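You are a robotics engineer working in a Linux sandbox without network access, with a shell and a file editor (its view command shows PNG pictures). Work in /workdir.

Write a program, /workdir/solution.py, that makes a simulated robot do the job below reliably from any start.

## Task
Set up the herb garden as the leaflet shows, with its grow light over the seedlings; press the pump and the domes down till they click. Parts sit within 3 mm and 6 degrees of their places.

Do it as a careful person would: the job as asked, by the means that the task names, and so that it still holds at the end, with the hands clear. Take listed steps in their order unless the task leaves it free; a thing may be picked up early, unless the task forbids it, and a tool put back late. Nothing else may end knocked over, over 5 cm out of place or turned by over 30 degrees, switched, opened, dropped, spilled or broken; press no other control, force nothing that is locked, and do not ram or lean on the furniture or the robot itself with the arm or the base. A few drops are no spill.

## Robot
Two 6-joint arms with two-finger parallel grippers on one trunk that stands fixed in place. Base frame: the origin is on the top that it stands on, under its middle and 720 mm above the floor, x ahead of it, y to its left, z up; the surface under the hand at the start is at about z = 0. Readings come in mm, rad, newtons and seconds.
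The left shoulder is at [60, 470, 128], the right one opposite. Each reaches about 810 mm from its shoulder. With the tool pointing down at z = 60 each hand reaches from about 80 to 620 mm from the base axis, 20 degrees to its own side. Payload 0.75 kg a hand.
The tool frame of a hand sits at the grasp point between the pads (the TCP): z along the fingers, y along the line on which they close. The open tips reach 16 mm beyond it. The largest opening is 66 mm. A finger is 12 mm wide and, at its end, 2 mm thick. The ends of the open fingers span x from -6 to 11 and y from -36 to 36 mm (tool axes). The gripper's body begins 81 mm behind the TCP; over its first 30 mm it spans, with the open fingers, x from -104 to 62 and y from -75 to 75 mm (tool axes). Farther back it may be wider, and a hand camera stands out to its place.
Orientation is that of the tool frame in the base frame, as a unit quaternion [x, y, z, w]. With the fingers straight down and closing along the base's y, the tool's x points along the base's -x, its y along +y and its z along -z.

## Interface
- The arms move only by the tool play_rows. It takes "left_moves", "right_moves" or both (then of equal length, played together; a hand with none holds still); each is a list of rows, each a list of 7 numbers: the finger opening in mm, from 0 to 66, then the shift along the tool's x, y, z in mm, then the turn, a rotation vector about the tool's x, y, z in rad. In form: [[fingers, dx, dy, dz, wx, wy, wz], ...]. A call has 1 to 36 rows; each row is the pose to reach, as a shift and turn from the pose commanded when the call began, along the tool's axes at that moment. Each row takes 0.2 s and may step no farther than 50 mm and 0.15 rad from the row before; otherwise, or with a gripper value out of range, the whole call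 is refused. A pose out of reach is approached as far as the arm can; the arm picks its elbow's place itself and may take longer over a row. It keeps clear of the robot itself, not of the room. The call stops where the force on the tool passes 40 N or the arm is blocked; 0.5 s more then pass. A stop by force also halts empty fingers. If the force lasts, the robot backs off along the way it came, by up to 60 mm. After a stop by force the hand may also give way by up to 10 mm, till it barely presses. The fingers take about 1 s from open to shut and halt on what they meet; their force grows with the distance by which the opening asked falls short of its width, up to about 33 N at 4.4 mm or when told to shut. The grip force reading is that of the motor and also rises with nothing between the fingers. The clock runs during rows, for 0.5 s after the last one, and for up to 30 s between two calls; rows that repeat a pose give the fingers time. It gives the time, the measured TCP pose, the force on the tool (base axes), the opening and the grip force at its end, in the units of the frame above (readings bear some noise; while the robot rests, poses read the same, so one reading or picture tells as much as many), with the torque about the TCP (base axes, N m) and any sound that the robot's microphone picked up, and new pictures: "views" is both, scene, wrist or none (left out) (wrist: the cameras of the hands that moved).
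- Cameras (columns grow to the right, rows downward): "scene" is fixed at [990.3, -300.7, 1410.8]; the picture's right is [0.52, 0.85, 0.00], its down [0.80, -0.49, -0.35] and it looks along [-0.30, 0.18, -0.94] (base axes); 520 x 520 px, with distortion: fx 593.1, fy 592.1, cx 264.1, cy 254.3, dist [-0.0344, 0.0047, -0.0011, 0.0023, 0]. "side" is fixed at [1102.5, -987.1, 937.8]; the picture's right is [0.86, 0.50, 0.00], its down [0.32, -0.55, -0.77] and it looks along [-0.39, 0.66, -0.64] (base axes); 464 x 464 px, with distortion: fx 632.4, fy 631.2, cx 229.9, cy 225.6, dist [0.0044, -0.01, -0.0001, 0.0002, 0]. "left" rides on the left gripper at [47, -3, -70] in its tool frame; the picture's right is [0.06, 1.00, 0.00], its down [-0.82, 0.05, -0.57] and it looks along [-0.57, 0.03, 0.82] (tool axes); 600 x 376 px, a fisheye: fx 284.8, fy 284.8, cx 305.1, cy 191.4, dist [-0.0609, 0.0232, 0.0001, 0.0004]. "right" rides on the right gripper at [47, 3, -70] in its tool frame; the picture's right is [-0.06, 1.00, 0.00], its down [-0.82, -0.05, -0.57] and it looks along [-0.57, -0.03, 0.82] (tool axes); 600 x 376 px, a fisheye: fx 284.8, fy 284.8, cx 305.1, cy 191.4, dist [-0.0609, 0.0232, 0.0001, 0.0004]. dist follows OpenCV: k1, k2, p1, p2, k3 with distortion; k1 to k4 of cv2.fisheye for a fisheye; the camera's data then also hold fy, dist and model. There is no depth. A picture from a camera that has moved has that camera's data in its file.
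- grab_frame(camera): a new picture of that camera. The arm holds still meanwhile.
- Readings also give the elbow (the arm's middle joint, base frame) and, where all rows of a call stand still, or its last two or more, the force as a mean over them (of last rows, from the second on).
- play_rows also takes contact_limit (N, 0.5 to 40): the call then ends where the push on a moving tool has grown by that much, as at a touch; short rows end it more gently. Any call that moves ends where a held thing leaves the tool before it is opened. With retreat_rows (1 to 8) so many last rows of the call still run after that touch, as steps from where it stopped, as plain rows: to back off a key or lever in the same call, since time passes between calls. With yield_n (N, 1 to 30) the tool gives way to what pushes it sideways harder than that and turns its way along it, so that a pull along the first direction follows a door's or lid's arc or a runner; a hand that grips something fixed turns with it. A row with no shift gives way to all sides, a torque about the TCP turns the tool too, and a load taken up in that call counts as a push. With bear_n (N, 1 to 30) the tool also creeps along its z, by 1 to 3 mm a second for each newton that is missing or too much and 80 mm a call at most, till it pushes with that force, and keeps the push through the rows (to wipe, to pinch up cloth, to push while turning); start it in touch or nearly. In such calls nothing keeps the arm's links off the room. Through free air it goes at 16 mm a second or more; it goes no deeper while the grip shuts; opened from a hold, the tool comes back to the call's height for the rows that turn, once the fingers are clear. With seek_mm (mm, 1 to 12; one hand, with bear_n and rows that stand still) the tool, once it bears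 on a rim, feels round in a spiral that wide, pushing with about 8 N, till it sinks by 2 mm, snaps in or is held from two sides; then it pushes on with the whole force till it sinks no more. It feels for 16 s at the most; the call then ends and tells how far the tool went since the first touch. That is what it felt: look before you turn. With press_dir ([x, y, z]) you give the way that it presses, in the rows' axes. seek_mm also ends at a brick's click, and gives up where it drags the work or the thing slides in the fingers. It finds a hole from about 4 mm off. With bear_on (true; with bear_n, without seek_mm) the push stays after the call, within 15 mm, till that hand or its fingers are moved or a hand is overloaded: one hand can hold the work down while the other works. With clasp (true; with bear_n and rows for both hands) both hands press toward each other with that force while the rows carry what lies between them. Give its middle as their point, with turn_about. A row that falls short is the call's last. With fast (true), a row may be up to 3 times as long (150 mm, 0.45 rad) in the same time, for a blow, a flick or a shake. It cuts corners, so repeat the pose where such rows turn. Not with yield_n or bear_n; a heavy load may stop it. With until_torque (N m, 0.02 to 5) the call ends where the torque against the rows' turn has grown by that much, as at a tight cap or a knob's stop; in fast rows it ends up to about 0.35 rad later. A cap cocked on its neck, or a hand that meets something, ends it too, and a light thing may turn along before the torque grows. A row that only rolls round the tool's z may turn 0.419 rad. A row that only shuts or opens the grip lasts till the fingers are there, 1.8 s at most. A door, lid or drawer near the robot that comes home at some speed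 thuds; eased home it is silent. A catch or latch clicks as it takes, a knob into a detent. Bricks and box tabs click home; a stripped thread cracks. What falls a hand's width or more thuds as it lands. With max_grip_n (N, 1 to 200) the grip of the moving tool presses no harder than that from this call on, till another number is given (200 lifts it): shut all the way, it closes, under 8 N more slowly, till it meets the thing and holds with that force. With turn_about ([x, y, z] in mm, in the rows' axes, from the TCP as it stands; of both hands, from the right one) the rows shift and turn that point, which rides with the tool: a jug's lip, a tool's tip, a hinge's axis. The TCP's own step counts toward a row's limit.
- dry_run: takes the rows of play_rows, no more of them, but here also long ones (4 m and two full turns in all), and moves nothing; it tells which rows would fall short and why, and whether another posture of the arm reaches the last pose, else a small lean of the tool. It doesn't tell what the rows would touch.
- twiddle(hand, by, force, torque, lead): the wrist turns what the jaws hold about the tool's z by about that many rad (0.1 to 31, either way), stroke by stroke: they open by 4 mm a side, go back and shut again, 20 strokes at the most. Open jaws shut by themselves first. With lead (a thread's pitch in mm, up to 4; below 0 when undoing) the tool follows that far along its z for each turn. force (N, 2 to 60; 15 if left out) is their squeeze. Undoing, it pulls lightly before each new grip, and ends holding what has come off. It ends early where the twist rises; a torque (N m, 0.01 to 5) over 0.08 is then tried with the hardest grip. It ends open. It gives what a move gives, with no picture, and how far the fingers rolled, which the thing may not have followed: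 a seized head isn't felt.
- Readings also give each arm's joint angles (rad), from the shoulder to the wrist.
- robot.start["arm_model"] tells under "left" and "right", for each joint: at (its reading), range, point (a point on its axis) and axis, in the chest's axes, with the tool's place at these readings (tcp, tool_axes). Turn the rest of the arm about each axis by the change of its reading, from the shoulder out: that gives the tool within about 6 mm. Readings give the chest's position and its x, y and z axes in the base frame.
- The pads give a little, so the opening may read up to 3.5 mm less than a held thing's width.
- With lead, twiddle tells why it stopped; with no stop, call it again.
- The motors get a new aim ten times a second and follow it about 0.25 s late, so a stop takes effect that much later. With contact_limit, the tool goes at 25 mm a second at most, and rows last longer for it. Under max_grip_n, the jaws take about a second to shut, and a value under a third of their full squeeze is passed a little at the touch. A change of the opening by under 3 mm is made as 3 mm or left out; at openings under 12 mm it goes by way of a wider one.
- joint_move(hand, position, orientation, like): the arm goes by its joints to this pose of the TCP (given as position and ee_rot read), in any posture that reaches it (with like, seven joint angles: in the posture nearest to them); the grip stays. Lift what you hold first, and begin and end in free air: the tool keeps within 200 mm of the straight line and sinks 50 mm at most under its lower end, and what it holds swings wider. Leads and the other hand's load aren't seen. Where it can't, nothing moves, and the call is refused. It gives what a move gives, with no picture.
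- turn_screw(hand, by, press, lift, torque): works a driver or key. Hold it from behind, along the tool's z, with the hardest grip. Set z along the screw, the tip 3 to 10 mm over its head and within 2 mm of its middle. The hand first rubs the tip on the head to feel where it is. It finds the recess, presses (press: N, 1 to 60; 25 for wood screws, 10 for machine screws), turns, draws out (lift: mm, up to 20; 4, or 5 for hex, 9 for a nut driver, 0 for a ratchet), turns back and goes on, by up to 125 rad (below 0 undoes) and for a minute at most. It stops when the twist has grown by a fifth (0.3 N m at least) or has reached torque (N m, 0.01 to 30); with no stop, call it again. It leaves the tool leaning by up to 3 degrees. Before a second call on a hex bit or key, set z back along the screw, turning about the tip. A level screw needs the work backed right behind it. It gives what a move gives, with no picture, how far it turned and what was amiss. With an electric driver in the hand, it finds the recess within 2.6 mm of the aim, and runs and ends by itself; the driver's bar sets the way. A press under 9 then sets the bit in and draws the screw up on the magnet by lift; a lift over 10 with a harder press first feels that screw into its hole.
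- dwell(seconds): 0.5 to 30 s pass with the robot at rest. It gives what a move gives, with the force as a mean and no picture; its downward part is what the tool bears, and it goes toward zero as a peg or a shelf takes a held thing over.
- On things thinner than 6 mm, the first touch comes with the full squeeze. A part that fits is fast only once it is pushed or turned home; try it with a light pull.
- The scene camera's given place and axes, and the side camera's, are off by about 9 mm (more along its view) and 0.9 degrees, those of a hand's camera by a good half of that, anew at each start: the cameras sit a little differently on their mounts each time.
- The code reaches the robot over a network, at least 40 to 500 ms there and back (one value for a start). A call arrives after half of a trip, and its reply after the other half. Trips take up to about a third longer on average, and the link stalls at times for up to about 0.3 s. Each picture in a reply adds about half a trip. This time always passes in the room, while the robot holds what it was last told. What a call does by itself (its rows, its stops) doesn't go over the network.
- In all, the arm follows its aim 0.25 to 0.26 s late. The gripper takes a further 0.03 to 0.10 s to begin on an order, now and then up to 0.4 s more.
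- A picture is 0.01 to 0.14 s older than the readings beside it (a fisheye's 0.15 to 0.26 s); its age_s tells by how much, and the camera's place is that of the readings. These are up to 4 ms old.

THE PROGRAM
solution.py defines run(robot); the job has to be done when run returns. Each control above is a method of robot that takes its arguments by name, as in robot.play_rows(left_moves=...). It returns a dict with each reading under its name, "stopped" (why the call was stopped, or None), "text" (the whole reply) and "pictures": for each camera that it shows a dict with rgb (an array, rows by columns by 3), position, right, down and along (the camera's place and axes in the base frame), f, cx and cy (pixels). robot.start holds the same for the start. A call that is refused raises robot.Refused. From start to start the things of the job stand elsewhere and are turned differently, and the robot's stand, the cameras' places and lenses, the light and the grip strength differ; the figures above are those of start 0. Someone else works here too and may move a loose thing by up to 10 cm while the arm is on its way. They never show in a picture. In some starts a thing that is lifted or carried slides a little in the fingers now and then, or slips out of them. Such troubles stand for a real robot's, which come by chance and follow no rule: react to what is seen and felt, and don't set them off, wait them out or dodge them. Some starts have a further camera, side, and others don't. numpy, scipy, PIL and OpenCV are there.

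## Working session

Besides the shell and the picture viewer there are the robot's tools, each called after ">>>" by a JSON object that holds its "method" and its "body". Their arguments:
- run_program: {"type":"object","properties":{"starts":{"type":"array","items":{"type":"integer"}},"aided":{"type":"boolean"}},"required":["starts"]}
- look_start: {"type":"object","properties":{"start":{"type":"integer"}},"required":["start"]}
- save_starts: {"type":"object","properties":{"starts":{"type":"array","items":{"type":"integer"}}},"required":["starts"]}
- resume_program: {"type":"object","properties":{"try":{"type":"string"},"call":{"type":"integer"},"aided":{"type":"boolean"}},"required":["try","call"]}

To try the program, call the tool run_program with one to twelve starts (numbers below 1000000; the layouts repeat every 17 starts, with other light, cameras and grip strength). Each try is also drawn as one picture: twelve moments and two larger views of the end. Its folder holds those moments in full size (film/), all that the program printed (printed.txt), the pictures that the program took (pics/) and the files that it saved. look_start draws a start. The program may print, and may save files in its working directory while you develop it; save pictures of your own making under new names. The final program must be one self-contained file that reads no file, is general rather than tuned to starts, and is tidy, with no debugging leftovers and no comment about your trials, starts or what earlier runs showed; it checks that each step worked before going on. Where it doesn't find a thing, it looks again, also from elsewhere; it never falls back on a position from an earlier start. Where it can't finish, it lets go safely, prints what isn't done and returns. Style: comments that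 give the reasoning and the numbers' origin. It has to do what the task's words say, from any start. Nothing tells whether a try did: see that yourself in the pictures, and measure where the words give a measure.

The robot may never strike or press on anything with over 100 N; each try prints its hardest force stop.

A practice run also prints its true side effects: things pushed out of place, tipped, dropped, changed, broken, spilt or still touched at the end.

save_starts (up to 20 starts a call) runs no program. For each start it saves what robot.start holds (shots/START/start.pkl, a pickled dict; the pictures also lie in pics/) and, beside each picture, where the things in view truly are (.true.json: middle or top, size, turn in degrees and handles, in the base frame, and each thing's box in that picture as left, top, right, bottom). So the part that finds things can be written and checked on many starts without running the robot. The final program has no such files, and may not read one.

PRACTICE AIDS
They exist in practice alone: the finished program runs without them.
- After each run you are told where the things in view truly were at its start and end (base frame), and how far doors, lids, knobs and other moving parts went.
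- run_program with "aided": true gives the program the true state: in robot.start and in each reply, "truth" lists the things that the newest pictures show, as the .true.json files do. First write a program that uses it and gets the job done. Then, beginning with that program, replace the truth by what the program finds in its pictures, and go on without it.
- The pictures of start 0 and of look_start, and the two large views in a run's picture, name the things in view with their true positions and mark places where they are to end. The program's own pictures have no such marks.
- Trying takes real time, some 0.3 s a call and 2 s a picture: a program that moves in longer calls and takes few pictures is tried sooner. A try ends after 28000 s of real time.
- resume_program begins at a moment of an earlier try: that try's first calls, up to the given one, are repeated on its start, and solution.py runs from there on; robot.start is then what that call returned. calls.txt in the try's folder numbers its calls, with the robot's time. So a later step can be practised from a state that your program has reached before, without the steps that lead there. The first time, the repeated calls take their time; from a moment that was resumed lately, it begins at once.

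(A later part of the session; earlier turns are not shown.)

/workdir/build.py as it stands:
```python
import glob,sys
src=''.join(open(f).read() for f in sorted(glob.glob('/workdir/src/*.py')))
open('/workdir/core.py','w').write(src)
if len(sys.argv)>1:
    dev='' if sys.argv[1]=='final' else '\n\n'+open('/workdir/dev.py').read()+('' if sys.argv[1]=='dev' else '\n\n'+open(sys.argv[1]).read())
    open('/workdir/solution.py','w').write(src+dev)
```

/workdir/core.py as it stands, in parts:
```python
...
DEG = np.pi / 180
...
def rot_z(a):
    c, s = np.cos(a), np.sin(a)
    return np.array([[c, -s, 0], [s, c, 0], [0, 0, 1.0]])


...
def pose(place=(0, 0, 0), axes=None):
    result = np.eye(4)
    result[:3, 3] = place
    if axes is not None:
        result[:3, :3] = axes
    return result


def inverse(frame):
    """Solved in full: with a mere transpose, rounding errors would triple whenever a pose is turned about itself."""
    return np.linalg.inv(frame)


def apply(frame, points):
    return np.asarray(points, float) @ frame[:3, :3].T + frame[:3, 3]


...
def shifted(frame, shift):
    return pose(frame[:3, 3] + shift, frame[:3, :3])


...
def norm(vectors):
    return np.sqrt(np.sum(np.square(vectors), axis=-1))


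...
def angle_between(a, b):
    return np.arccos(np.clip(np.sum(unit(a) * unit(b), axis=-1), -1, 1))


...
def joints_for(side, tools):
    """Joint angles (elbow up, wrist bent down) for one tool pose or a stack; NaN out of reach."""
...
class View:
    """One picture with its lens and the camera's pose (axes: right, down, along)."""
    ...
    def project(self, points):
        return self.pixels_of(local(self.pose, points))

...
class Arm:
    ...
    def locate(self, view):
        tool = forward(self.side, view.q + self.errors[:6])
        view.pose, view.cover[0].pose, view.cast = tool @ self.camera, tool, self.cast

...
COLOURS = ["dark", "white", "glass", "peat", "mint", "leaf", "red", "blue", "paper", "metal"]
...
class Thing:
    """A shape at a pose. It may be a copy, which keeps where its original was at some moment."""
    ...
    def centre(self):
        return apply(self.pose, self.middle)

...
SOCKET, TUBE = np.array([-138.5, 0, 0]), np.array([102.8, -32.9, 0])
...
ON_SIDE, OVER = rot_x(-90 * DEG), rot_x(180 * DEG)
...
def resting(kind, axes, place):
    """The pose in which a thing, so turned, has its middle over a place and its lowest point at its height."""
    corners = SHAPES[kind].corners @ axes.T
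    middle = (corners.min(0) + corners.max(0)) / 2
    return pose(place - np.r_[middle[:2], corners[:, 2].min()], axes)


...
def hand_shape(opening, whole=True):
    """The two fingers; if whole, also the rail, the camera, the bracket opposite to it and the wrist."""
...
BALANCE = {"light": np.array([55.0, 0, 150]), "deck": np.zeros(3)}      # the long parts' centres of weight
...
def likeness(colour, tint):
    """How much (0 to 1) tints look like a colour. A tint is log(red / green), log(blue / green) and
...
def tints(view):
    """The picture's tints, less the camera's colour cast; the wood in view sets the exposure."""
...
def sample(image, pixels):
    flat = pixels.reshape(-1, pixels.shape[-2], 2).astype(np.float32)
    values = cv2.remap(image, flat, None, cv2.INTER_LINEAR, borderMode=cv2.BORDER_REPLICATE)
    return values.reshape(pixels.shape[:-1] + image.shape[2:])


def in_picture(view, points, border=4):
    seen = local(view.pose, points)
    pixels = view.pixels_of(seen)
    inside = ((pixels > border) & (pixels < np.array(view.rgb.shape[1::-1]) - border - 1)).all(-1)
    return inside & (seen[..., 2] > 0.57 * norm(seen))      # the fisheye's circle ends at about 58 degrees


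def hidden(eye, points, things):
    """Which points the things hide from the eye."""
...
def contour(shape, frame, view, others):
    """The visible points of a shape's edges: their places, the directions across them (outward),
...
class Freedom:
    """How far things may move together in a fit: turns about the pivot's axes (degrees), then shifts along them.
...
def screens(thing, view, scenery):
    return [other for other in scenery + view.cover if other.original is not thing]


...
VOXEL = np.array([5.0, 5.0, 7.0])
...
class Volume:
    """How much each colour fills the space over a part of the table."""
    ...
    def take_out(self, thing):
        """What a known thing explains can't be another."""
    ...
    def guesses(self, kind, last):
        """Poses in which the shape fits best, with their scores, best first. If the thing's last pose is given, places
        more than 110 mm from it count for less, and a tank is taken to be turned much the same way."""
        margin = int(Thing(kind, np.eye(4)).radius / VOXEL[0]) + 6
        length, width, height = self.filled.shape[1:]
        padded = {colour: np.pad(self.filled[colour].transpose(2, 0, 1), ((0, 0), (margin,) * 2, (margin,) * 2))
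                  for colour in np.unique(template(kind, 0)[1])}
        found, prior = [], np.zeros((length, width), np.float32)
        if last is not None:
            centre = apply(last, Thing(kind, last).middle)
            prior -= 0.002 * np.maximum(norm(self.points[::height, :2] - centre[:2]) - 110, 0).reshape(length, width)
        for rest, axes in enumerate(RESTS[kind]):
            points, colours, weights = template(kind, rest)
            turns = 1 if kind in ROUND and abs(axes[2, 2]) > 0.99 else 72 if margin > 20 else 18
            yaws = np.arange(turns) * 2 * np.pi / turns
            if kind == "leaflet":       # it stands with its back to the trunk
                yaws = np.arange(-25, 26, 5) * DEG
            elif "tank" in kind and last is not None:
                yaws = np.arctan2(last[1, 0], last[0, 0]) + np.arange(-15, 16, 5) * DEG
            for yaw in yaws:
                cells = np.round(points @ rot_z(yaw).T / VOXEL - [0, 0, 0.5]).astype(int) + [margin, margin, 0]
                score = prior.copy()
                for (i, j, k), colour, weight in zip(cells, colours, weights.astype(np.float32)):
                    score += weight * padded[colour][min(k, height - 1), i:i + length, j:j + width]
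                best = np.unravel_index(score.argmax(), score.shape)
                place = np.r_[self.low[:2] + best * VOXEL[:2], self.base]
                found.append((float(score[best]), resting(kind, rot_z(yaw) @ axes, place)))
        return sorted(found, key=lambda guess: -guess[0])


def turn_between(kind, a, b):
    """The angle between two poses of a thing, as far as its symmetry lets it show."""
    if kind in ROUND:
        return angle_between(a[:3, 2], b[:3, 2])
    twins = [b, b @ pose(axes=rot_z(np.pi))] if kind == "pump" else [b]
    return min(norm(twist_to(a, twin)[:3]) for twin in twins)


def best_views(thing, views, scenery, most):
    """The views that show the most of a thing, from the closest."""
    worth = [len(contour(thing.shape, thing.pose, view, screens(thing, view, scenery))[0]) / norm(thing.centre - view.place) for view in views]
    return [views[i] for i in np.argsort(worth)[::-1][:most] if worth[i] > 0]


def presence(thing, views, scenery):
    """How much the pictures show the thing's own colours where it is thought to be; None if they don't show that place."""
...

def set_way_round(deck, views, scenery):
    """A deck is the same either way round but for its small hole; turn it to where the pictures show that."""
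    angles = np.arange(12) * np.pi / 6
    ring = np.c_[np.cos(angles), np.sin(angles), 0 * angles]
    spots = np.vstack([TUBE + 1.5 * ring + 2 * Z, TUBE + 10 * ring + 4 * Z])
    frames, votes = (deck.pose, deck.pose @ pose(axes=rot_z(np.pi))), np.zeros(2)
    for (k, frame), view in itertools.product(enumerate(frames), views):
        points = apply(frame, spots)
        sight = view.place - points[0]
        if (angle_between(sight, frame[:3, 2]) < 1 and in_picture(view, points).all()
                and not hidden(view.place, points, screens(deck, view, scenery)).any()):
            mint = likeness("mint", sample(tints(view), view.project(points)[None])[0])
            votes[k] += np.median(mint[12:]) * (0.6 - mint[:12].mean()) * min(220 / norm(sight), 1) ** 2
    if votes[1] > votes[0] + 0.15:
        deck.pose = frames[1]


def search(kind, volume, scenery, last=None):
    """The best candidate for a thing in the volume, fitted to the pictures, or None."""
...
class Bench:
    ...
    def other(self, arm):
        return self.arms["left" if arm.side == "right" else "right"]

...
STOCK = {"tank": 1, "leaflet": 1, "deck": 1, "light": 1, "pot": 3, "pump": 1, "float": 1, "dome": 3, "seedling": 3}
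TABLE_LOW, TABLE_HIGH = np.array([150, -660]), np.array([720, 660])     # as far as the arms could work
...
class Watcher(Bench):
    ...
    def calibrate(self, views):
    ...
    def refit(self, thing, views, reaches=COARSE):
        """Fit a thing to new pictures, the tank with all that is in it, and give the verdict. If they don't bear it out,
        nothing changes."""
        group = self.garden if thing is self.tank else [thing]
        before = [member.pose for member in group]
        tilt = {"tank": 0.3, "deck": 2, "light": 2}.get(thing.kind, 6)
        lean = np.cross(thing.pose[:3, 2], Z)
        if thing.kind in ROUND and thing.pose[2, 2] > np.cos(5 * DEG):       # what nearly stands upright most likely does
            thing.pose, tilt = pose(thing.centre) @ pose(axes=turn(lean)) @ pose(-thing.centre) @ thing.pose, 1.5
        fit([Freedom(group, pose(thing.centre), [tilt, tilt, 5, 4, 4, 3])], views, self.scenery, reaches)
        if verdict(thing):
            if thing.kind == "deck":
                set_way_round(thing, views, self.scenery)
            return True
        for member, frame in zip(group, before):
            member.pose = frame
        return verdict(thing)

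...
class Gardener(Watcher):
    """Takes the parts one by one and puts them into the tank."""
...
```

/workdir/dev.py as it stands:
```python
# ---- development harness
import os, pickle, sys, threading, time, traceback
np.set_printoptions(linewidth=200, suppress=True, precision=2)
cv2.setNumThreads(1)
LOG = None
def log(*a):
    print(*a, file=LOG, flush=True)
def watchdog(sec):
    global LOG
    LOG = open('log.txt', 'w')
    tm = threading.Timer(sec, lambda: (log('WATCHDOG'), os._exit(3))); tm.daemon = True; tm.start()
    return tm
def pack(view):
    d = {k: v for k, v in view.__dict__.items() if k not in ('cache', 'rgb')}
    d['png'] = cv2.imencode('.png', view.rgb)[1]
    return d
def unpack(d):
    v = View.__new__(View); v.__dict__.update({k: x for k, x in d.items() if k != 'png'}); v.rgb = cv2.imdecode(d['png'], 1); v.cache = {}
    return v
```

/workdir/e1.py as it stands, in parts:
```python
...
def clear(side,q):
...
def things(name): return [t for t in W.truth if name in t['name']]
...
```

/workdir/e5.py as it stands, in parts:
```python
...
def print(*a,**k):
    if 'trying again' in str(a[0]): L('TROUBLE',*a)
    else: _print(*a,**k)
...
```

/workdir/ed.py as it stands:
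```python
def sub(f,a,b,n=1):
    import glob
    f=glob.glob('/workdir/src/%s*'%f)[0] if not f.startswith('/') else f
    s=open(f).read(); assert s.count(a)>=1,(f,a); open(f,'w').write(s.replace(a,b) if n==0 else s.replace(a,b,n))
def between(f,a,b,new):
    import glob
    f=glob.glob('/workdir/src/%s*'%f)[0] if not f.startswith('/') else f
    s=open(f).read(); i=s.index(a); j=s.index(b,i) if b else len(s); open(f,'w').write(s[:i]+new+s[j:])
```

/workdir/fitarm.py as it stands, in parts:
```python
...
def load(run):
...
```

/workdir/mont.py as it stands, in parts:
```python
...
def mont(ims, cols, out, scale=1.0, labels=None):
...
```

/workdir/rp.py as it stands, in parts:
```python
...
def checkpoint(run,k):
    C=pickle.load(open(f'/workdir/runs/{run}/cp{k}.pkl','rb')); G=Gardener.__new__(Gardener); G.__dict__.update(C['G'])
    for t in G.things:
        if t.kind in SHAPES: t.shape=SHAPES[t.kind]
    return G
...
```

View /workdir/view/a.png

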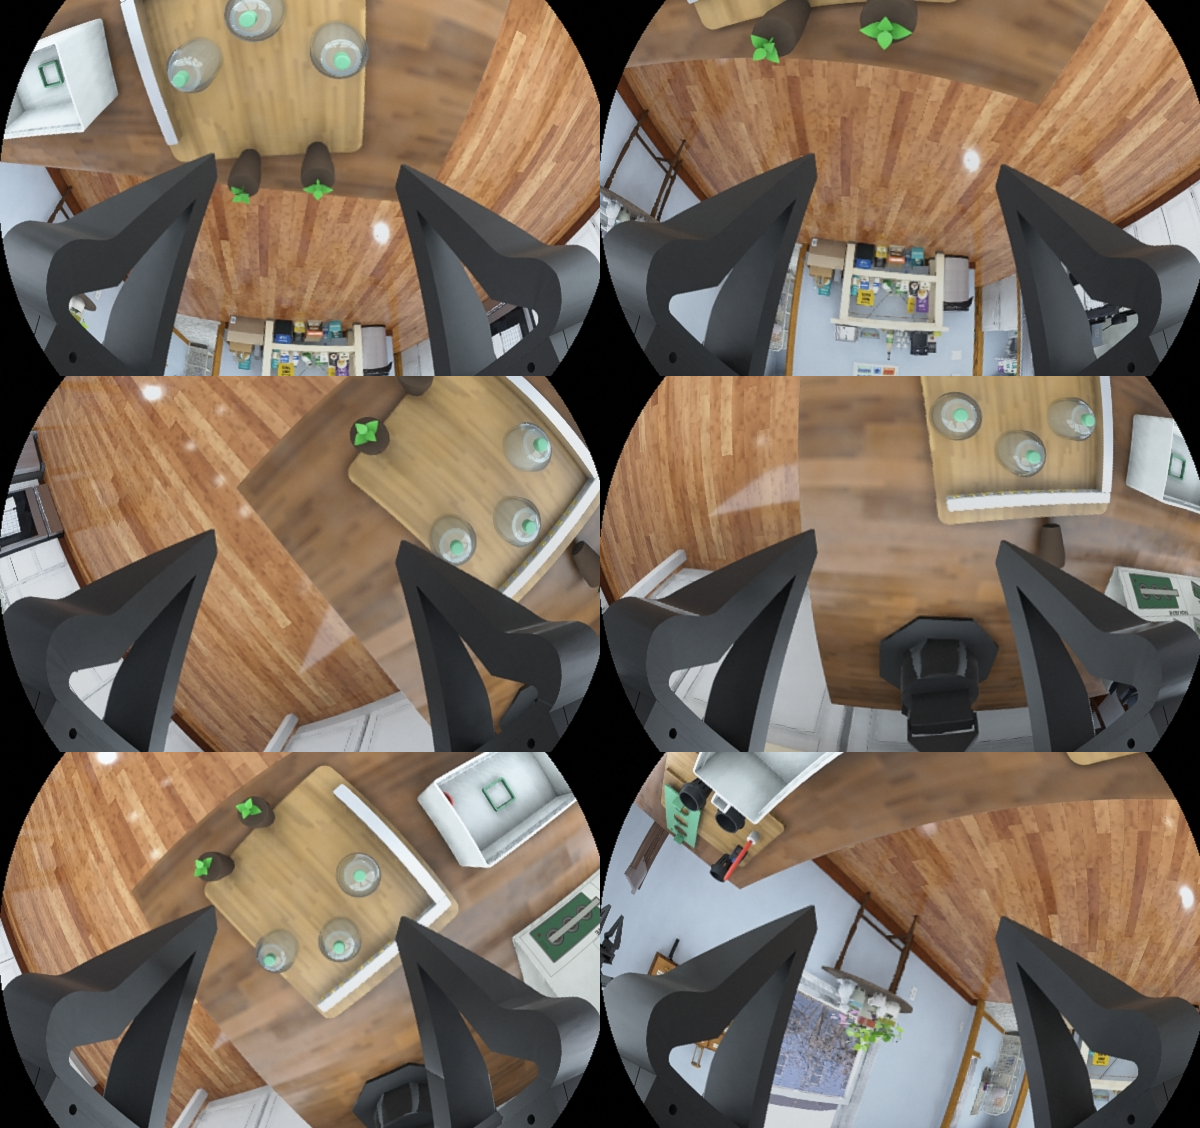

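```bash
cd /workdir && cat > sv.py <<'E'
"""replay of a run's survey from its recorded pictures"""
from rp import *
import types
def survey_views(run,count=34):
    st=pickle.load(open('/workdir/shots/1007/start.pkl','rb'))
    G=Gardener(types.SimpleNamespace(start=st))
    fs=[f for f in sorted(glob.glob(f'/workdir/runs/{run}/pics/*.json'),key=lambda f:int(os.path.basename(f).split('_')[0])) if '/000_' not in f][:count]
    V=[]
    for f in fs:
        side=os.path.basename(f)[:-5].split('_')[1]
        p=json.load(open(f)); p['rgb']=cv2.imread(f[:-4]+'png')[...,::-1].copy(); v=View(side,p); A=G.arms[side]; v.n=len(V)
        v.q=joints_for(side,v.pose@inverse(A.mount)); v.cover=[Thing('fingers',np.eye(4),hand_shape(66,False))]; A.locate(v); V.append(v)
    c=f'/workdir/runs/{run}/cal.pkl'
    if os.path.exists(c):
        for s,(e,cast) in pickle.load(open(c,'rb')).items(): G.arms[s].errors,G.arms[s].cast=e,cast
        for v in V: G.arms[v.name].locate(v); v.cache.clear()
    else:
        G.calibrate(V); pickle.dump({s:(a.errors,a.cast) for s,a in G.arms.items()},open(c,'wb'))
    return G,V
E
cat > /tmp/s3.py <<'E'
from sv import *
import core
G,V=survey_views('018_start1007')
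print([ (a.cast) for a in G.arms.values()])
vol=Volume(V,TABLE_LOW,TABLE_HIGH,4); found=[]
for k in ('tank','leaflet','deck'):
    t=search(k,vol,found); found.append(t); vol.take_out(t)
g=vol.guesses('light',None)
for s,f in g[:10]: print(round(s,2),Thing('light',f).centre,f[:3,2],f[:3,0])
_fit=core.fit
def fit(fr,views,*a):
    r=_fit(fr,views,*a); t=fr[0].things[0]; print('fit',t.centre,t.pose[:3,2],round(t.support,2),presence(t,views,found),[v.n for v in views]); return r
core.fit=fit
print(search('light',vol,found))
W=vol.filled[COLOURS.index('white')]
im=np.hstack([W[:,:,k] for k in (0,1,2,4)])
cv2.imwrite('/workdir/view/a.png',cv2.resize((255*im).astype(np.uint8),None,fx=1.5,fy=1.5))
E
./py /tmp/s3.py
```

```text
[array([-0.04,  0.01]), array([ 0.02, -0.01])]
0.75 [465.   406.86  13.  ] [-0.98 -0.17  0.  ] [-0.17  0.98  0.  ]
0.73 [480.   399.01  13.  ] [ 0.17 -0.98  0.  ] [0.98 0.17 0.  ]
0.63 [480.   408.34  13.  ] [ 0.26 -0.97  0.  ] [0.97 0.26 0.  ]
0.59 [465.   415.25  13.  ] [-0.97 -0.26  0.  ] [-0.26  0.97  0.  ]
0.58 [480.   389.54  13.  ] [ 0.09 -1.    0.  ] [1.   0.09 0.  ]
0.57 [465.   398.34  13.  ] [-1.   -0.09  0.  ] [-0.09  1.    0.  ]
0.53 [248.14 330.    13.  ] [ 0.17 -0.98  0.  ] [-0.98 -0.17  0.  ]
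0.52 [491.86 395.    13.  ] [-0.17  0.98  0.  ] [0.98 0.17 0.  ]
0.52 [265.   310.99  13.  ] [-0.17  0.98  0.  ] [-0.98 -0.17  0.  ]
0.48 [239.75 325.    13.  ] [ 0.26 -0.97  0.  ] [-0.97 -0.26  0.  ]
fit [463.   408.33  14.74] [-0.98 -0.18  0.01] 0.59 0.35635268292897193 [15, 3, 4, 9, 7]
fit [476.62 393.54  12.03] [ 0.18 -0.98 -0.02] 0.43 0.6840200132917703 [4, 3, 15, 14, 7]
fit [247.51 326.6   12.35] [ 0.18 -0.98  0.01] 0.26 0.10467612620811036 [14, 11, 15, 3, 4]
fit [493.37 401.39  15.97] [-0.17  0.98  0.03] 0.3 0.10810072418277174 [14, 4, 15, 3, 2]
fit [268.68 309.2   12.6 ] [-0.18  0.98  0.01] 0.33 0.6384483612128322 [14, 3, 15, 4, 11]
None
```

```bash
cd /workdir && cat > /tmp/s4.py <<'E'
from sv import *
import core
G,V=survey_views('018_start1007')
vol=Volume(V,TABLE_LOW,TABLE_HIGH,4); found=[]
for k in ('tank','leaflet','deck'):
    t=search(k,vol,found); found.append(t); vol.take_out(t)
_fit=core.fit; ims=[]
def draw(t,v,scale=1.3):
    im=cv2.resize(bgr(v),None,fx=scale,fy=scale,interpolation=cv2.INTER_CUBIC)
    p,_,_,al=contour(t.shape,t.pose,v,screens(t,v,found))
    for u,a in zip((v.project(p)+.5)*scale-.5,al): cv2.circle(im,tuple(np.round(u*16).astype(int)),14,(255,0,255) if a else (0,0,255),-1,cv2.LINE_AA,4)
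    return im
def fit(fr,views,*a):
    r=_fit(fr,views,*a); t=fr[0].things[0]
    if len(ims)<4: ims.extend(draw(t,V[k]) for k in (3,4))
    return r
core.fit=fit
search('light',vol,found)
mont(ims,2,'/workdir/view/a.png')
E
./py /tmp/s4.py; grep -h "search light" runs/01[4678]*/log.txt
```

```text
  68  151  search light [472. 331.  15.] 0.78 up 0.01
  68  147  search light [464. 392.  15.] 0.78 up 0.02
  68  162  search light None
 124  307  search light [458. 348.  12.] 0.63 up 0.04
 609 1281    search light [460. 334.  19.] 0.80 up 0.01
  68  150  search light [444. 381.  15.] 0.78 up 0.02
  68  151  search light [463. 409.  14.] 0.70 up 0.02
  68  140  search light [475. 384.  17.] 0.81 up 0.01
  68  171  search light [465. 281.  18.] 0.83 up 0.01
  68  152  search light [448. 415.  16.] 0.82 up 0.01
 742 1511    search light None
 742 1511    search light None
 752 1538    search light [425. 402.  15.] 0.56 up -0.01
  68  145  search light [471. 296.  14.] 0.85 up 0.01
  68  176  search light [467. 388.  17.] 0.79 up 0.01
  68  155  search light [452. 315.  16.] 0.81 up 0.01
  68  142  search light [471. 389.  18.] 0.77 up 0.01
  68  154  search light [452. 281.  14.] 0.84 up 0.01
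  68  138  search light [448. 415.  17.] 0.82 up 0.01
  68  161  search light [470. 296.  14.] 0.84 up 0.01
  68  157  search light [467. 388.  18.] 0.81 up 0.01
  68  146  search light [462. 278.  15.] 0.81 up 0.01
  68  143  search light [445. 381.  15.] 0.78 up 0.01
  68  160  search light [464. 281.  18.] 0.79 up 0.01
  68  143  search light [472. 332.  16.] 0.79 up 0.01
  68  167  search light None
 124  319  search light None
 186  481  search light None
  68  145  search light [461. 415.  18.] 0.80 up 0.01
  68  144  search light [471. 383.  17.] 0.79 up 0.02
  68  146  search light [461. 321.  13.] 0.65 up 0.05
```

View /workdir/view/a.png

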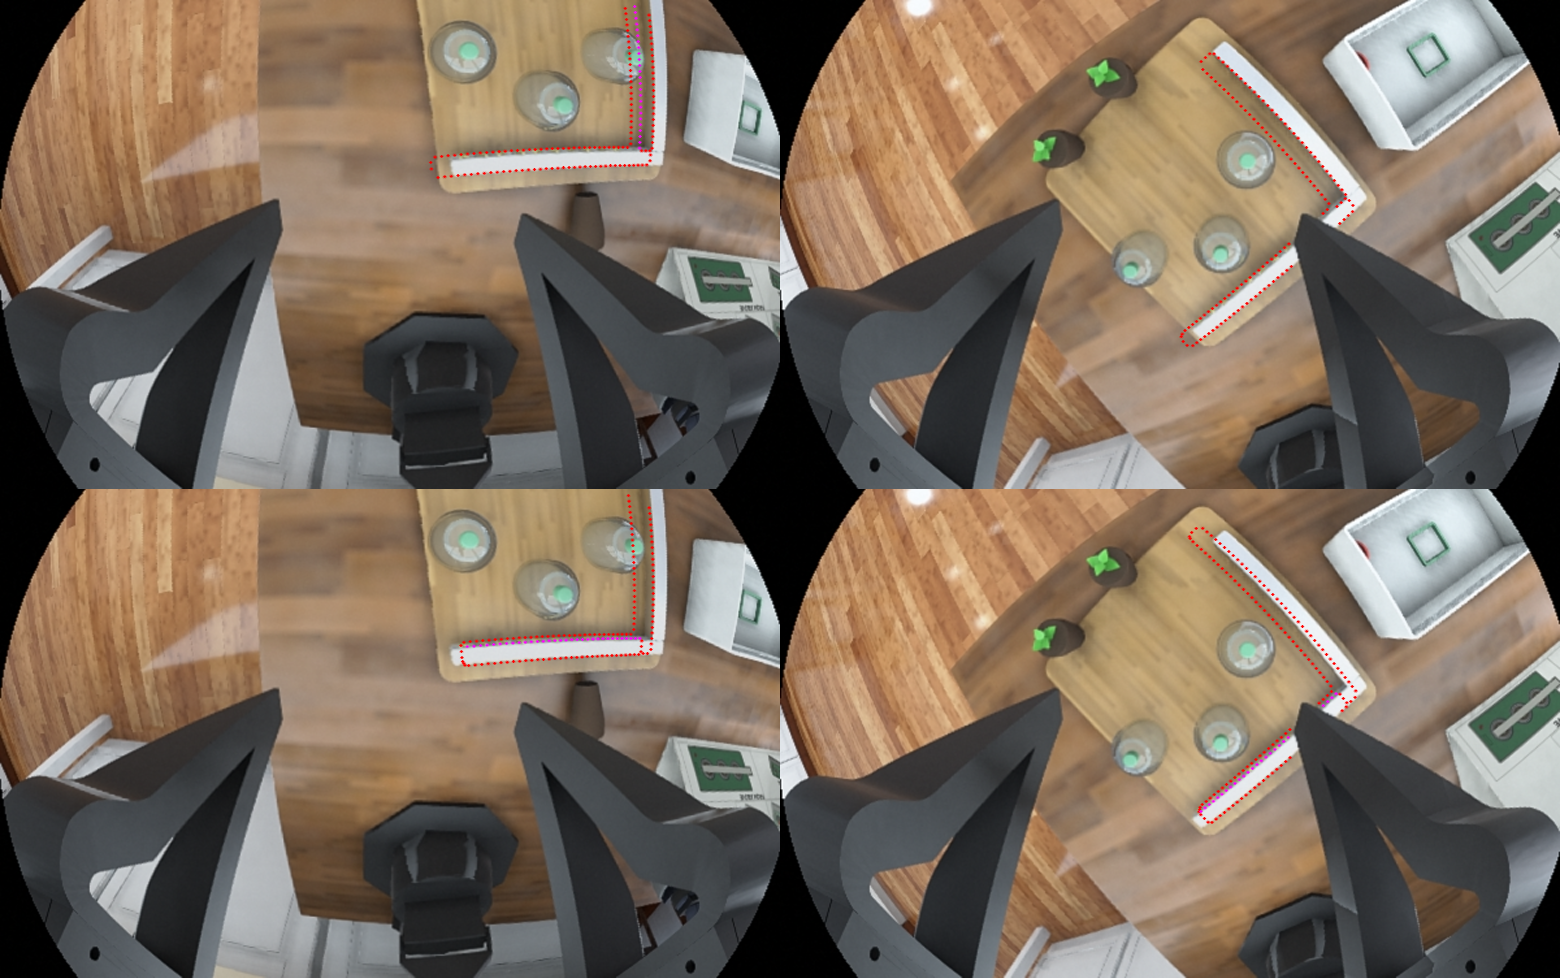

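```bash
cd /workdir && python3 - <<'E'
from ed import *
s=open('src/65_search.py').read()
i=s.index('def set_way_round(')
s=s[:i]+'''def deck_mark(deck, frame, view, others):
    """How well a picture shows the deck's small hole where a pose has it: above 0 if it does."""
    angles = np.arange(12) * np.pi / 6
    ring = np.c_[np.cos(angles), np.sin(angles), 0 * angles]
    points = apply(frame, np.vstack([TUBE + 1.5 * ring + 2 * Z, TUBE + 10 * ring + 4 * Z]))
    if angle_between(view.place - points[0], frame[:3, 2]) > 1 or not in_picture(view, points).all() or hidden(view.place, points, others).any():
        return 0.0
    mint = likeness("mint", sample(tints(view), view.project(points)[None])[0])
    return np.median(mint[12:]) * (0.6 - mint[:12].mean())


def pump_mark(pump, frame, view, others):
    """The same for the pump's blue outlet, which its body hides from below."""
    points = apply(frame, [(x, y, 28.5) for x in (-2, 0, 2) for y in (-2, 0, 2)])
    if angle_between(view.place - points[4], frame[:3, 2]) > 1.6 or not in_picture(view, points).all() or hidden(view.place, points, others).any():
        return 0.0
    return likeness("blue", sample(tints(view), view.project(points)[None])[0]).max() - 0.3


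# Parts whose outline is the same after a half turn: that turn, and the mark that tells the two apart.
LOOK_ALIKES = {"deck": (pose(axes=rot_z(np.pi)), deck_mark), "pump": (pose(23.3 * Z, OVER), pump_mark)}


def set_way_round(thing, views, scenery):
    """Turn a part the way that the pictures show its mark. Tells whether that is the other way."""
    if thing.kind not in LOOK_ALIKES:
        return False
    half_turn, mark = LOOK_ALIKES[thing.kind]
    votes = [sum(mark(thing, frame, view, screens(thing, view, scenery)) * min(220 / norm(thing.centre - view.place), 1) ** 2 for view in views)
             for frame in (thing.pose, thing.pose @ half_turn)]
    if votes[1] < votes[0] + 0.15:
        return False
    thing.pose = thing.pose @ half_turn
    return True


def candidate(kind, frame, views, scenery):
    """A thing fitted to the pictures from a guess at its pose. Its support is void unless its colours show there too."""
    thing = Thing(kind, frame)
    closest = best_views(thing, views, scenery, 5)
    tilt = {"tank": 0.3, "closed tank": 0.3, "leaflet": 0.3, "deck": 4, "light": 3}.get(kind, 12)
    wide = 4 if kind == "leaflet" else 2 if "tank" in kind else 1
    fit([Freedom([thing], pose(thing.centre), [tilt, tilt, 10, 6 * wide, 6 * wide, 4])], closest, scenery, np.geomspace(9 * wide, 1.5, 6 + wide), 1.2)
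    if set_way_round(thing, views, scenery):
        fit([Freedom([thing], pose(thing.centre), [2] * 6)], closest, scenery, (3, 2, 1.5), 1.2)
    thing.support *= (presence(thing, closest, scenery) or 0) > (0.25 if "tank" in kind else 0.4)      # shade greys the tank's white
    return thing


def search(kind, volume, scenery, last=None):
    """The best candidate for a thing in the volume, fitted to the pictures, or None."""
    guesses = volume.guesses(kind, last)
    least = max(0.12 if last is None else 0.03, 0.65 * guesses[0][0])
    starts = []
    for score, frame in sorted(guesses, key=lambda guess: guess[1][2, 2] < 0.99):       # upright is always tried
        twin = len(guesses) > 7 and any(turn_between(kind, frame, other) < 0.6 and norm(frame[:3, 3] - other[:3, 3]) < 40 for _, other in starts)
        if score > least and not twin and len(starts) < 7:
            starts.append((score, frame))
    if kind in BALANCE or "tank" in kind:       # a long edge can catch on its own shadow, so the best are also begun a little aside
        starts += [(score, shifted(frame, rot_z(angle) @ (11, 0, 0))) for score, frame in starts[:2] for angle in np.arange(6) * np.pi / 3]
    best, best_merit = None, 0.0
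    for score, frame in starts:
        thing = candidate(kind, frame, volume.views, scenery)
        if thing.support > (0.4 if kind == "dome" else 0.5) and thing.support + 0.5 * score > best_merit:
            best, best_merit = thing, thing.support + 0.5 * score
        if best and best.support > 0.8:
            break
    return best
'''
s=s.replace("def deck_mark(deck, frame","def deck_mark(frame").replace("def pump_mark(pump, frame","def pump_mark(frame").replace("mark(thing, frame, view,","mark(frame, view,")
open('src/65_search.py','w').write(s)
sub('80','''            if thing.kind == "deck":
                set_way_round(thing, views, self.scenery)
''','''            set_way_round(thing, views, self.scenery)
''')
E
python3 build.py; grep -n "set_way_round" mock.py e5.py e6.py; cat > /tmp/s5.py <<'E'
from sv import *
import core,sys
for run in sys.argv[1:]:
    G,V=survey_views(run); t0=time.time()
    vol=Volume(V,TABLE_LOW,TABLE_HIGH,4); found=[]; txt=''
    for k,n in STOCK.items():
        for _ in range(n):
            t=search(k,vol,found)
            if t: found.append(t); vol.take_out(t)
            txt+=' %s %s'%(k[:3],t and '%.2f'%t.support)+(' %s'%t.centre.round() if t and k in('light',) else '')+(' up%.1f'%t.pose[2,2] if t and k=='pump' else '')
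    print(run[4:],txt,'%.0fs'%(time.time()-t0),flush=True)
E
(./py /tmp/s5.py $(cd runs; ls -d 018*) > /tmp/o1 & ./py /tmp/s5.py $(cd runs; ls -d 017*) >/tmp/o2; wait); cat /tmp/o1 /tmp/o2
```

```text
start1003  tan 0.80 lea 0.90 dec 0.96 lig 0.80 [465. 282.  18.] pot 0.88 pot 0.83 pot 0.90 pum 0.91 up1.0 flo 0.89 dom 0.59 dom 0.60 dom 0.71 see 0.95 see 0.95 see 0.84 18s
start1004  tan 0.80 lea 0.93 dec 0.96 lig 0.80 [472. 331.  16.] pot 0.80 pot 0.88 pot 0.75 pum 0.92 up1.0 flo 0.90 dom 0.65 dom 0.66 dom 0.57 see 0.95 see 0.97 see 0.82 38s
start1007  tan 0.80 lea 0.92 dec 0.95 lig 0.79 [466. 391.  16.] pot 0.83 pot 0.85 pot 0.84 pum 0.94 up1.0 flo 0.87 dom 0.68 dom 0.63 dom 0.64 see 0.95 see 0.95 see 0.85 21s
start1008  tan 0.79 lea 0.90 dec 0.90 lig 0.80 [462. 415.  17.] pot 0.87 pot 0.83 pot 0.79 pum 0.79 up1.0 flo 0.84 dom 0.67 dom 0.68 dom 0.64 see 0.94 see 0.95 see 0.87 24s
start1010  tan 0.75 lea 0.86 dec 0.95 lig 0.79 [471. 385.  17.] pot 0.73 pot 0.72 pot 0.79 pum 0.79 up1.0 flo 0.82 dom 0.61 dom 0.72 dom 0.60 see 0.96 see 0.93 see 0.81 31s
start1012  tan 0.82 lea 0.87 dec 0.95 lig 0.80 [461. 321.  16.] pot 0.88 pot 0.88 pot 0.84 pum 0.96 up1.0 flo 0.90 dom 0.65 dom 0.62 dom 0.68 see 0.96 see 0.93 see 0.85 15s
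start1005  tan 0.81 lea 0.88 dec 0.96 lig 0.83 [450. 281.  14.] pot 0.82 pot 0.80 pot 0.80 pum 0.87 up0.9 flo 0.91 dom 0.61 dom 0.59 dom 0.61 see 0.93 see 0.95 see 0.93 16s
start1006  tan 0.80 lea 0.92 dec 0.94 lig 0.82 [448. 415.  16.] pot 0.92 pot 0.88 pot 0.78 pum 0.94 up1.0 flo 0.86 dom 0.61 dom 0.58 dom 0.59 see 0.94 see 0.96 see 0.78 35s
start1009  tan 0.81 lea 0.91 dec 0.87 lig 0.83 [470. 296.  14.] pot 0.81 pot 0.86 pot 0.88 pum 0.87 up1.0 flo 0.88 dom 0.58 dom 0.57 dom 0.63 see 0.94 see 0.93 see 0.86 15s
start1011  tan 0.81 lea 0.91 dec 0.94 lig 0.81 [466. 388.  18.] pot 0.82 pot 0.80 pot 0.75 pum 0.88 up1.0 flo 0.82 dom 0.63 dom 0.57 dom 0.64 see 0.85 see 0.82 see 0.80 25s
start1015  tan 0.80 lea 0.92 dec 0.94 lig 0.81 [462. 279.  14.] pot 0.85 pot 0.83 pot 0.76 pum 0.94 up1.0 flo 0.85 dom 0.60 dom 0.60 dom 0.68 see 0.95 see 0.94 see 0.80 19s
start1019  tan None lea None dec 0.95 lig 0.75 [445. 380.  15.] pot 0.82 pot 0.83 pot 0.76 pum 0.95 up1.0 flo 0.88 dom 0.65 dom 0.63 dom 0.56 see 0.90 see 0.85 see 0.75 37s
```

```bash
cd /workdir && grep "search" runs/017_start1019/log.txt | head -20 | cut -c1-90; cat > /tmp/s6.py <<'E'
from sv import *
import core,sys
G,V=survey_views('017_start1019')
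print([a.cast for a in G.arms.values()],[ (a.errors[:6]/DEG).round(1) for a in G.arms.values()])
C=checkpoint('017_start1019',1); print([a.cast for a in C.arms.values()],[ (a.errors[:6]/DEG).round(1) for a in C.arms.values()])
vol=Volume(V,TABLE_LOW,TABLE_HIGH,4); found=[]
_fit=core.fit
def fit(fr,views,*a):
    r=_fit(fr,views,*a); t=fr[0].things[0]; print('fit',t.centre,t.pose[:3,0],round(t.support,2),presence(t,views,found),[v.n for v in views]); return r
core.fit=fit
for k in ('tank','leaflet'):
    print([(round(s,2),f[:3,3].round()) for s,f in vol.guesses(k,None)[:3]])
    print(search(k,vol,found))
mont([bgr(V[k]) for k in (4,7,21,24)],2,'/workdir/view/a.png')
E
./py /tmp/s6.py
```

```text
  68  143  search tank [499.  29.  43.] 0.79 up 1.00
  68  143  search leaflet [181. -22. 136.] 0.91 up 1.00
  68  143  search deck [ 415. -274.   26.] 0.95 up 1.00
  68  143  search light [445. 381.  15.] 0.78 up 0.01
  68  143  search pot [ 527. -281.   35.] 0.84 up 1.00
  68  143  search pot [ 615. -311.   35.] 0.82 up 1.00
  68  143  search pot [ 526. -204.   34.] 0.85 up 1.00
  68  143  search pump [ 614. -385.   22.] 0.95 up 1.00
  68  143  search float [ 602. -236.   60.] 0.88 up 1.00
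  68  143  search dome [444. 334.  38.] 0.65 up 1.00
  68  143  search dome [465. 481.  36.] 0.64 up 1.00
  68  143  search dome [409. 414.  37.] 0.58 up 1.00
  68  143  search seedling [619. 415.  38.] 0.91 up 1.00
  68  143  search seedling [628. 259.  38.] 0.96 up 1.00
  68  143  search seedling [647. 489.  21.] 0.75 up 0.16
[array([ 0.03, -0.03]), array([-0.01, -0.01])] [array([ 0.1, -0. ,  0.1, -1.2, -0.3,  0.8]), array([-0.9, -0. ,  0.1,  1.7,  1.2, -0.7])]
[array([ 0.03, -0.03]), array([-0.01, -0.  ])] [array([ 0.1, -0.2,  0.3, -1.2, -0.4,  0.9]), array([-0.9, -0.1,  0.1,  1.7,  1.2, -0.7])]
[(0.27, array([220.,  72.,   4.])), (0.26, array([225.,  85.,   4.])), (0.25, array([215.,  79.,   4.]))]
fit [226.27  52.02  45.63] [ 0.01  1.   -0.  ] 0.19 0.48919444827509817 [27, 11, 23, 7, 15]
fit [210.47 -95.99  43.75] [ 0.06 -1.   -0.  ] 0.15 0.4098708628773849 [27, 11, 23, 31, 30]
fit [214.44  99.1   48.63] [-0.22  0.98  0.  ] 0.1 0.5313389288840736 [11, 27, 15, 7, 23]
fit [221.76  55.13  44.64] [ 0.05 -1.   -0.  ] 0.11 0.4450423908672225 [11, 27, 23, 15, 7]
fit [ 210.76 -105.76   42.54] [0.14 0.99 0.  ] 0.14 0.4545997523924783 [27, 31, 23, 11, 30]
fit [ 456.76 -191.32   52.44] [-0.18 -0.98 -0.  ] 0.12 0.3747766081625839 [25, 23, 20, 5, 16]
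fit [ 350.13 -222.87   43.48] [ 0.95 -0.31  0.  ] 0.06 0.25590049192772973 [25, 27, 20, 23, 31]
fit [227.98  52.29  47.67] [ 0.  1. -0.] 0.21 0.4753559568116811 [27, 11, 23, 7, 15]
fit [226.39  70.85  47.96] [-0.01  1.   -0.  ] 0.14 0.5121677925376472 [27, 11, 23, 7, 15]
fit [219.64  67.83  45.42] [-0.05  1.   -0.  ] 0.13 0.5411775269462031 [27, 11, 7, 23, 15]
fit [216.83  51.84  45.01] [-0.05  1.    0.  ] 0.18 0.534800803533077 [27, 11, 7, 23, 15]
fit [223.21  49.74  45.04] [-0.03  1.   -0.  ] 0.15 0.5225125412443581 [27, 11, 23, 7, 15]
fit [226.72  51.2   45.79] [ 0.  1. -0.] 0.19 0.49213820598569613 [27, 11, 23, 7, 15]
fit [222.9  -95.84  42.43] [-0.03 -1.    0.  ] 0.1 0.29707073789390076 [27, 11, 23, 31, 30]
fit [218.53 -92.16  44.29] [-0. -1. -0.] 0.11 0.323182036029835 [27, 11, 23, 31, 30]
fit [210.3  -93.49  48.38] [ 0.04 -1.    0.  ] 0.14 0.4135610562953853 [27, 11, 23, 31, 30]
fit [208.11 -98.58  49.41] [ 0.01 -1.    0.  ] 0.15 0.45762977257008797 [27, 11, 23, 31, 30]
fit [ 208.85 -109.66   43.37] [ 0.04 -1.   -0.  ] 0.12 0.3932217181819618 [27, 11, 23, 31, 30]
fit [ 214.05 -105.48   41.11] [-0.01 -1.   -0.  ] 0.12 0.350021099194177 [27, 11, 23, 31, 30]
None
[(0.53, array([543., -25.,   4.])), (0.52, array([548.,  71.,   4.])), (0.52, array([558., -26.,   4.]))]
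fit [479.97 -22.2  137.3 ] [1. 0. 0.] 0.2 0.8911749434660685 [32, 23, 22, 7, 24]
fit [481.21  55.15 136.84] [1.   0.09 0.  ] 0.17 0.8045577607314351 [7, 6, 21, 5, 24]
fit [491.26  33.05 135.94] [ 0.99 -0.14  0.  ] 0.31 0.889425183614552 [32, 6, 28, 5, 21]
fit [415.84  89.52 136.58] [ 0.87  0.49 -0.  ] 0.19 0.7576893985448847 [7, 33, 6, 32, 5]
None
```

View /workdir/view/a.png

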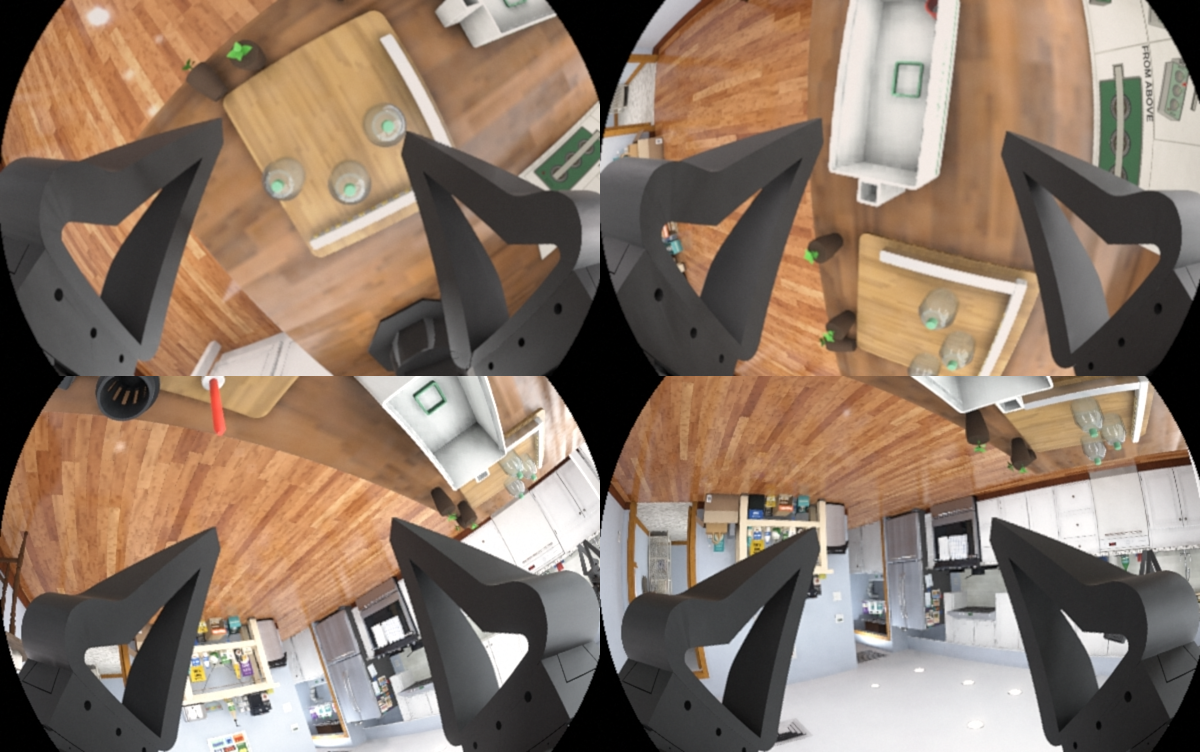

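```bash
cd /workdir && python3 - <<'E'
from ed import *
sub('65','''                best = np.unravel_index(score.argmax(), score.shape)
                place = np.r_[self.low[:2] + best * VOXEL[:2], self.base]
                found.append((float(score[best]), resting(kind, rot_z(yaw) @ axes, place)))
''','''                for _ in range(3):      # something else of its colours may well fit better than the thing itself
                    i, j = np.unravel_index(score.argmax(), score.shape)
                    place = np.r_[self.low[:2] + (i, j) * VOXEL[:2], self.base]
                    found.append((float(score[i, j]), resting(kind, rot_z(yaw) @ axes, place)))
                    score[max(i - margin, 0):i + margin, max(j - margin, 0):j + margin] = -9
''')
E
python3 build.py; cat > /tmp/s7.py <<'E'
from sv import *
import core,sys
for run in sys.argv[1:]:
    G,V=survey_views(run)
    if not os.path.exists(f'runs/{run}/cp1.pkl'): continue
    C=checkpoint(run,1)
    vol=Volume(V,TABLE_LOW,TABLE_HIGH,4); txt=''
    def marg(t):
        g=vol.guesses(t.kind,None); same=[u for u in C.things if u.kind==t.kind]
        ok=[any(norm((Thing(t.kind,f).centre-u.centre)[:2])<30 and turn_between(t.kind,f,u.pose)<(.4 if t.kind not in ('deck',) else 9) for u in [t]) for s,f in g]
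        far=[all(norm((Thing(t.kind,f).centre-u.centre)[:2])>50 for u in same) for s,f in g]
        return ' %s %.2f/%.2f'%(t.kind[:3],max([s for (s,f),o in zip(g,ok) if o]+[0]),max([s for (s,f),o in zip(g,far) if o]+[0]))
    txt+='('+marg(C.things[1])+')'
    for t in C.things[:15]:
        txt+=marg(t); vol.take_out(t)
    print(run[9:],txt,flush=True)
E
(./py /tmp/s7.py $(cd runs; ls -d 018*) > /tmp/o1 & ./py /tmp/s7.py $(cd runs; ls -d 017*) >/tmp/o2; wait); cat /tmp/o1 /tmp/o2
```

```text
1003 ( lea 0.36/0.50) tan 0.37/0.26 lea 0.45/0.33 dec 0.53/0.32 lig 0.67/0.52 pot 0.76/0.53 pot 0.62/0.53 pot 0.75/0.53 pum 0.65/0.23 flo 0.59/0.37 dom 0.59/0.44 dom 0.57/0.44 dom 0.54/0.44 see 0.50/0.00 see 0.45/0.24 see 0.38/0.24
1004 ( lea 0.00/0.50) tan 0.31/0.21 lea 0.42/0.33 dec 0.49/0.30 lig 0.71/0.51 pot 0.65/0.60 pot 0.56/0.60 pot 0.71/0.60 pum 0.67/0.27 flo 0.61/0.39 dom 0.57/0.46 dom 0.59/0.46 dom 0.55/0.46 see 0.53/0.00 see 0.46/0.21 see 0.36/0.21
1008 ( lea 0.00/0.48) tan 0.34/0.22 lea 0.42/0.32 dec 0.46/0.30 lig 0.71/0.49 pot 0.58/0.52 pot 0.79/0.52 pot 0.69/0.52 pum 0.53/0.20 flo 0.54/0.35 dom 0.60/0.40 dom 0.59/0.40 dom 0.56/0.40 see 0.49/0.00 see 0.45/0.24 see 0.36/0.24
1010 ( lea 0.32/0.48) tan 0.33/0.29 lea 0.40/0.26 dec 0.47/0.30 lig 0.67/0.50 pot 0.58/0.48 pot 0.53/0.48 pot 0.53/0.52 pum 0.52/0.23 flo 0.46/0.35 dom 0.60/0.00 dom 0.58/0.38 dom 0.57/0.38 see 0.53/0.00 see 0.46/0.24 see 0.38/0.24
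1012 ( lea 0.28/0.51) tan 0.37/0.26 lea 0.42/0.34 dec 0.54/0.32 lig 0.70/0.50 pot 0.65/0.57 pot 0.73/0.57 pot 0.56/0.57 pum 0.67/0.22 flo 0.61/0.38 dom 0.64/0.00 dom 0.61/0.46 dom 0.62/0.46 see 0.50/0.00 see 0.38/0.17 see 0.40/0.18
1005 ( lea 0.34/0.50) tan 0.29/0.21 lea 0.44/0.35 dec 0.52/0.33 lig 0.72/0.50 pot 0.62/0.00 pot 0.57/0.45 pot 0.75/0.45 pum 0.54/0.24 flo 0.60/0.38 dom 0.61/0.46 dom 0.58/0.46 dom 0.59/0.46 see 0.51/0.15 see 0.48/0.17 see 0.40/0.17
1006 ( lea 0.31/0.48) tan 0.31/0.28 lea 0.32/0.32 dec 0.50/0.31 lig 0.68/0.49 pot 0.64/0.54 pot 0.61/0.54 pot 0.53/0.54 pum 0.57/0.31 flo 0.58/0.29 dom 0.59/0.41 dom 0.58/0.41 dom 0.56/0.41 see 0.54/0.22 see 0.48/0.22 see 0.33/0.22
1009 ( lea 0.00/0.52) tan 0.26/0.22 lea 0.44/0.34 dec 0.52/0.34 lig 0.70/0.50 pot 0.59/0.53 pot 0.61/0.54 pot 0.67/0.54 pum 0.66/0.22 flo 0.63/0.38 dom 0.55/0.46 dom 0.63/0.46 dom 0.58/0.46 see 0.48/0.16 see 0.43/0.16 see 0.38/0.16
1011 ( lea 0.34/0.51) tan 0.36/0.26 lea 0.43/0.28 dec 0.56/0.31 lig 0.73/0.53 pot 0.57/0.56 pot 0.75/0.56 pot 0.58/0.56 pum 0.58/0.25 flo 0.57/0.33 dom 0.61/0.00 dom 0.58/0.39 dom 0.56/0.39 see 0.38/0.00 see 0.38/0.26 see 0.34/0.26
1015 ( lea 0.00/0.50) tan 0.36/0.28 lea 0.40/0.34 dec 0.52/0.33 lig 0.73/0.51 pot 0.66/0.59 pot 0.64/0.59 pot 0.60/0.59 pum 0.69/0.24 flo 0.56/0.38 dom 0.62/0.46 dom 0.58/0.46 dom 0.55/0.46 see 0.53/0.19 see 0.43/0.22 see 0.36/0.22
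1019 ( lea 0.33/0.53) tan 0.21/0.27 lea 0.33/0.30 dec 0.53/0.33 lig 0.64/0.47 pot 0.60/0.55 pot 0.56/0.55 pot 0.55/0.55 pum 0.63/0.24 flo 0.55/0.35 dom 0.61/0.35 dom 0.58/0.37 dom 0.55/0.37 see 0.46/0.00 see 0.42/0.20 see 0.36/0.20
```

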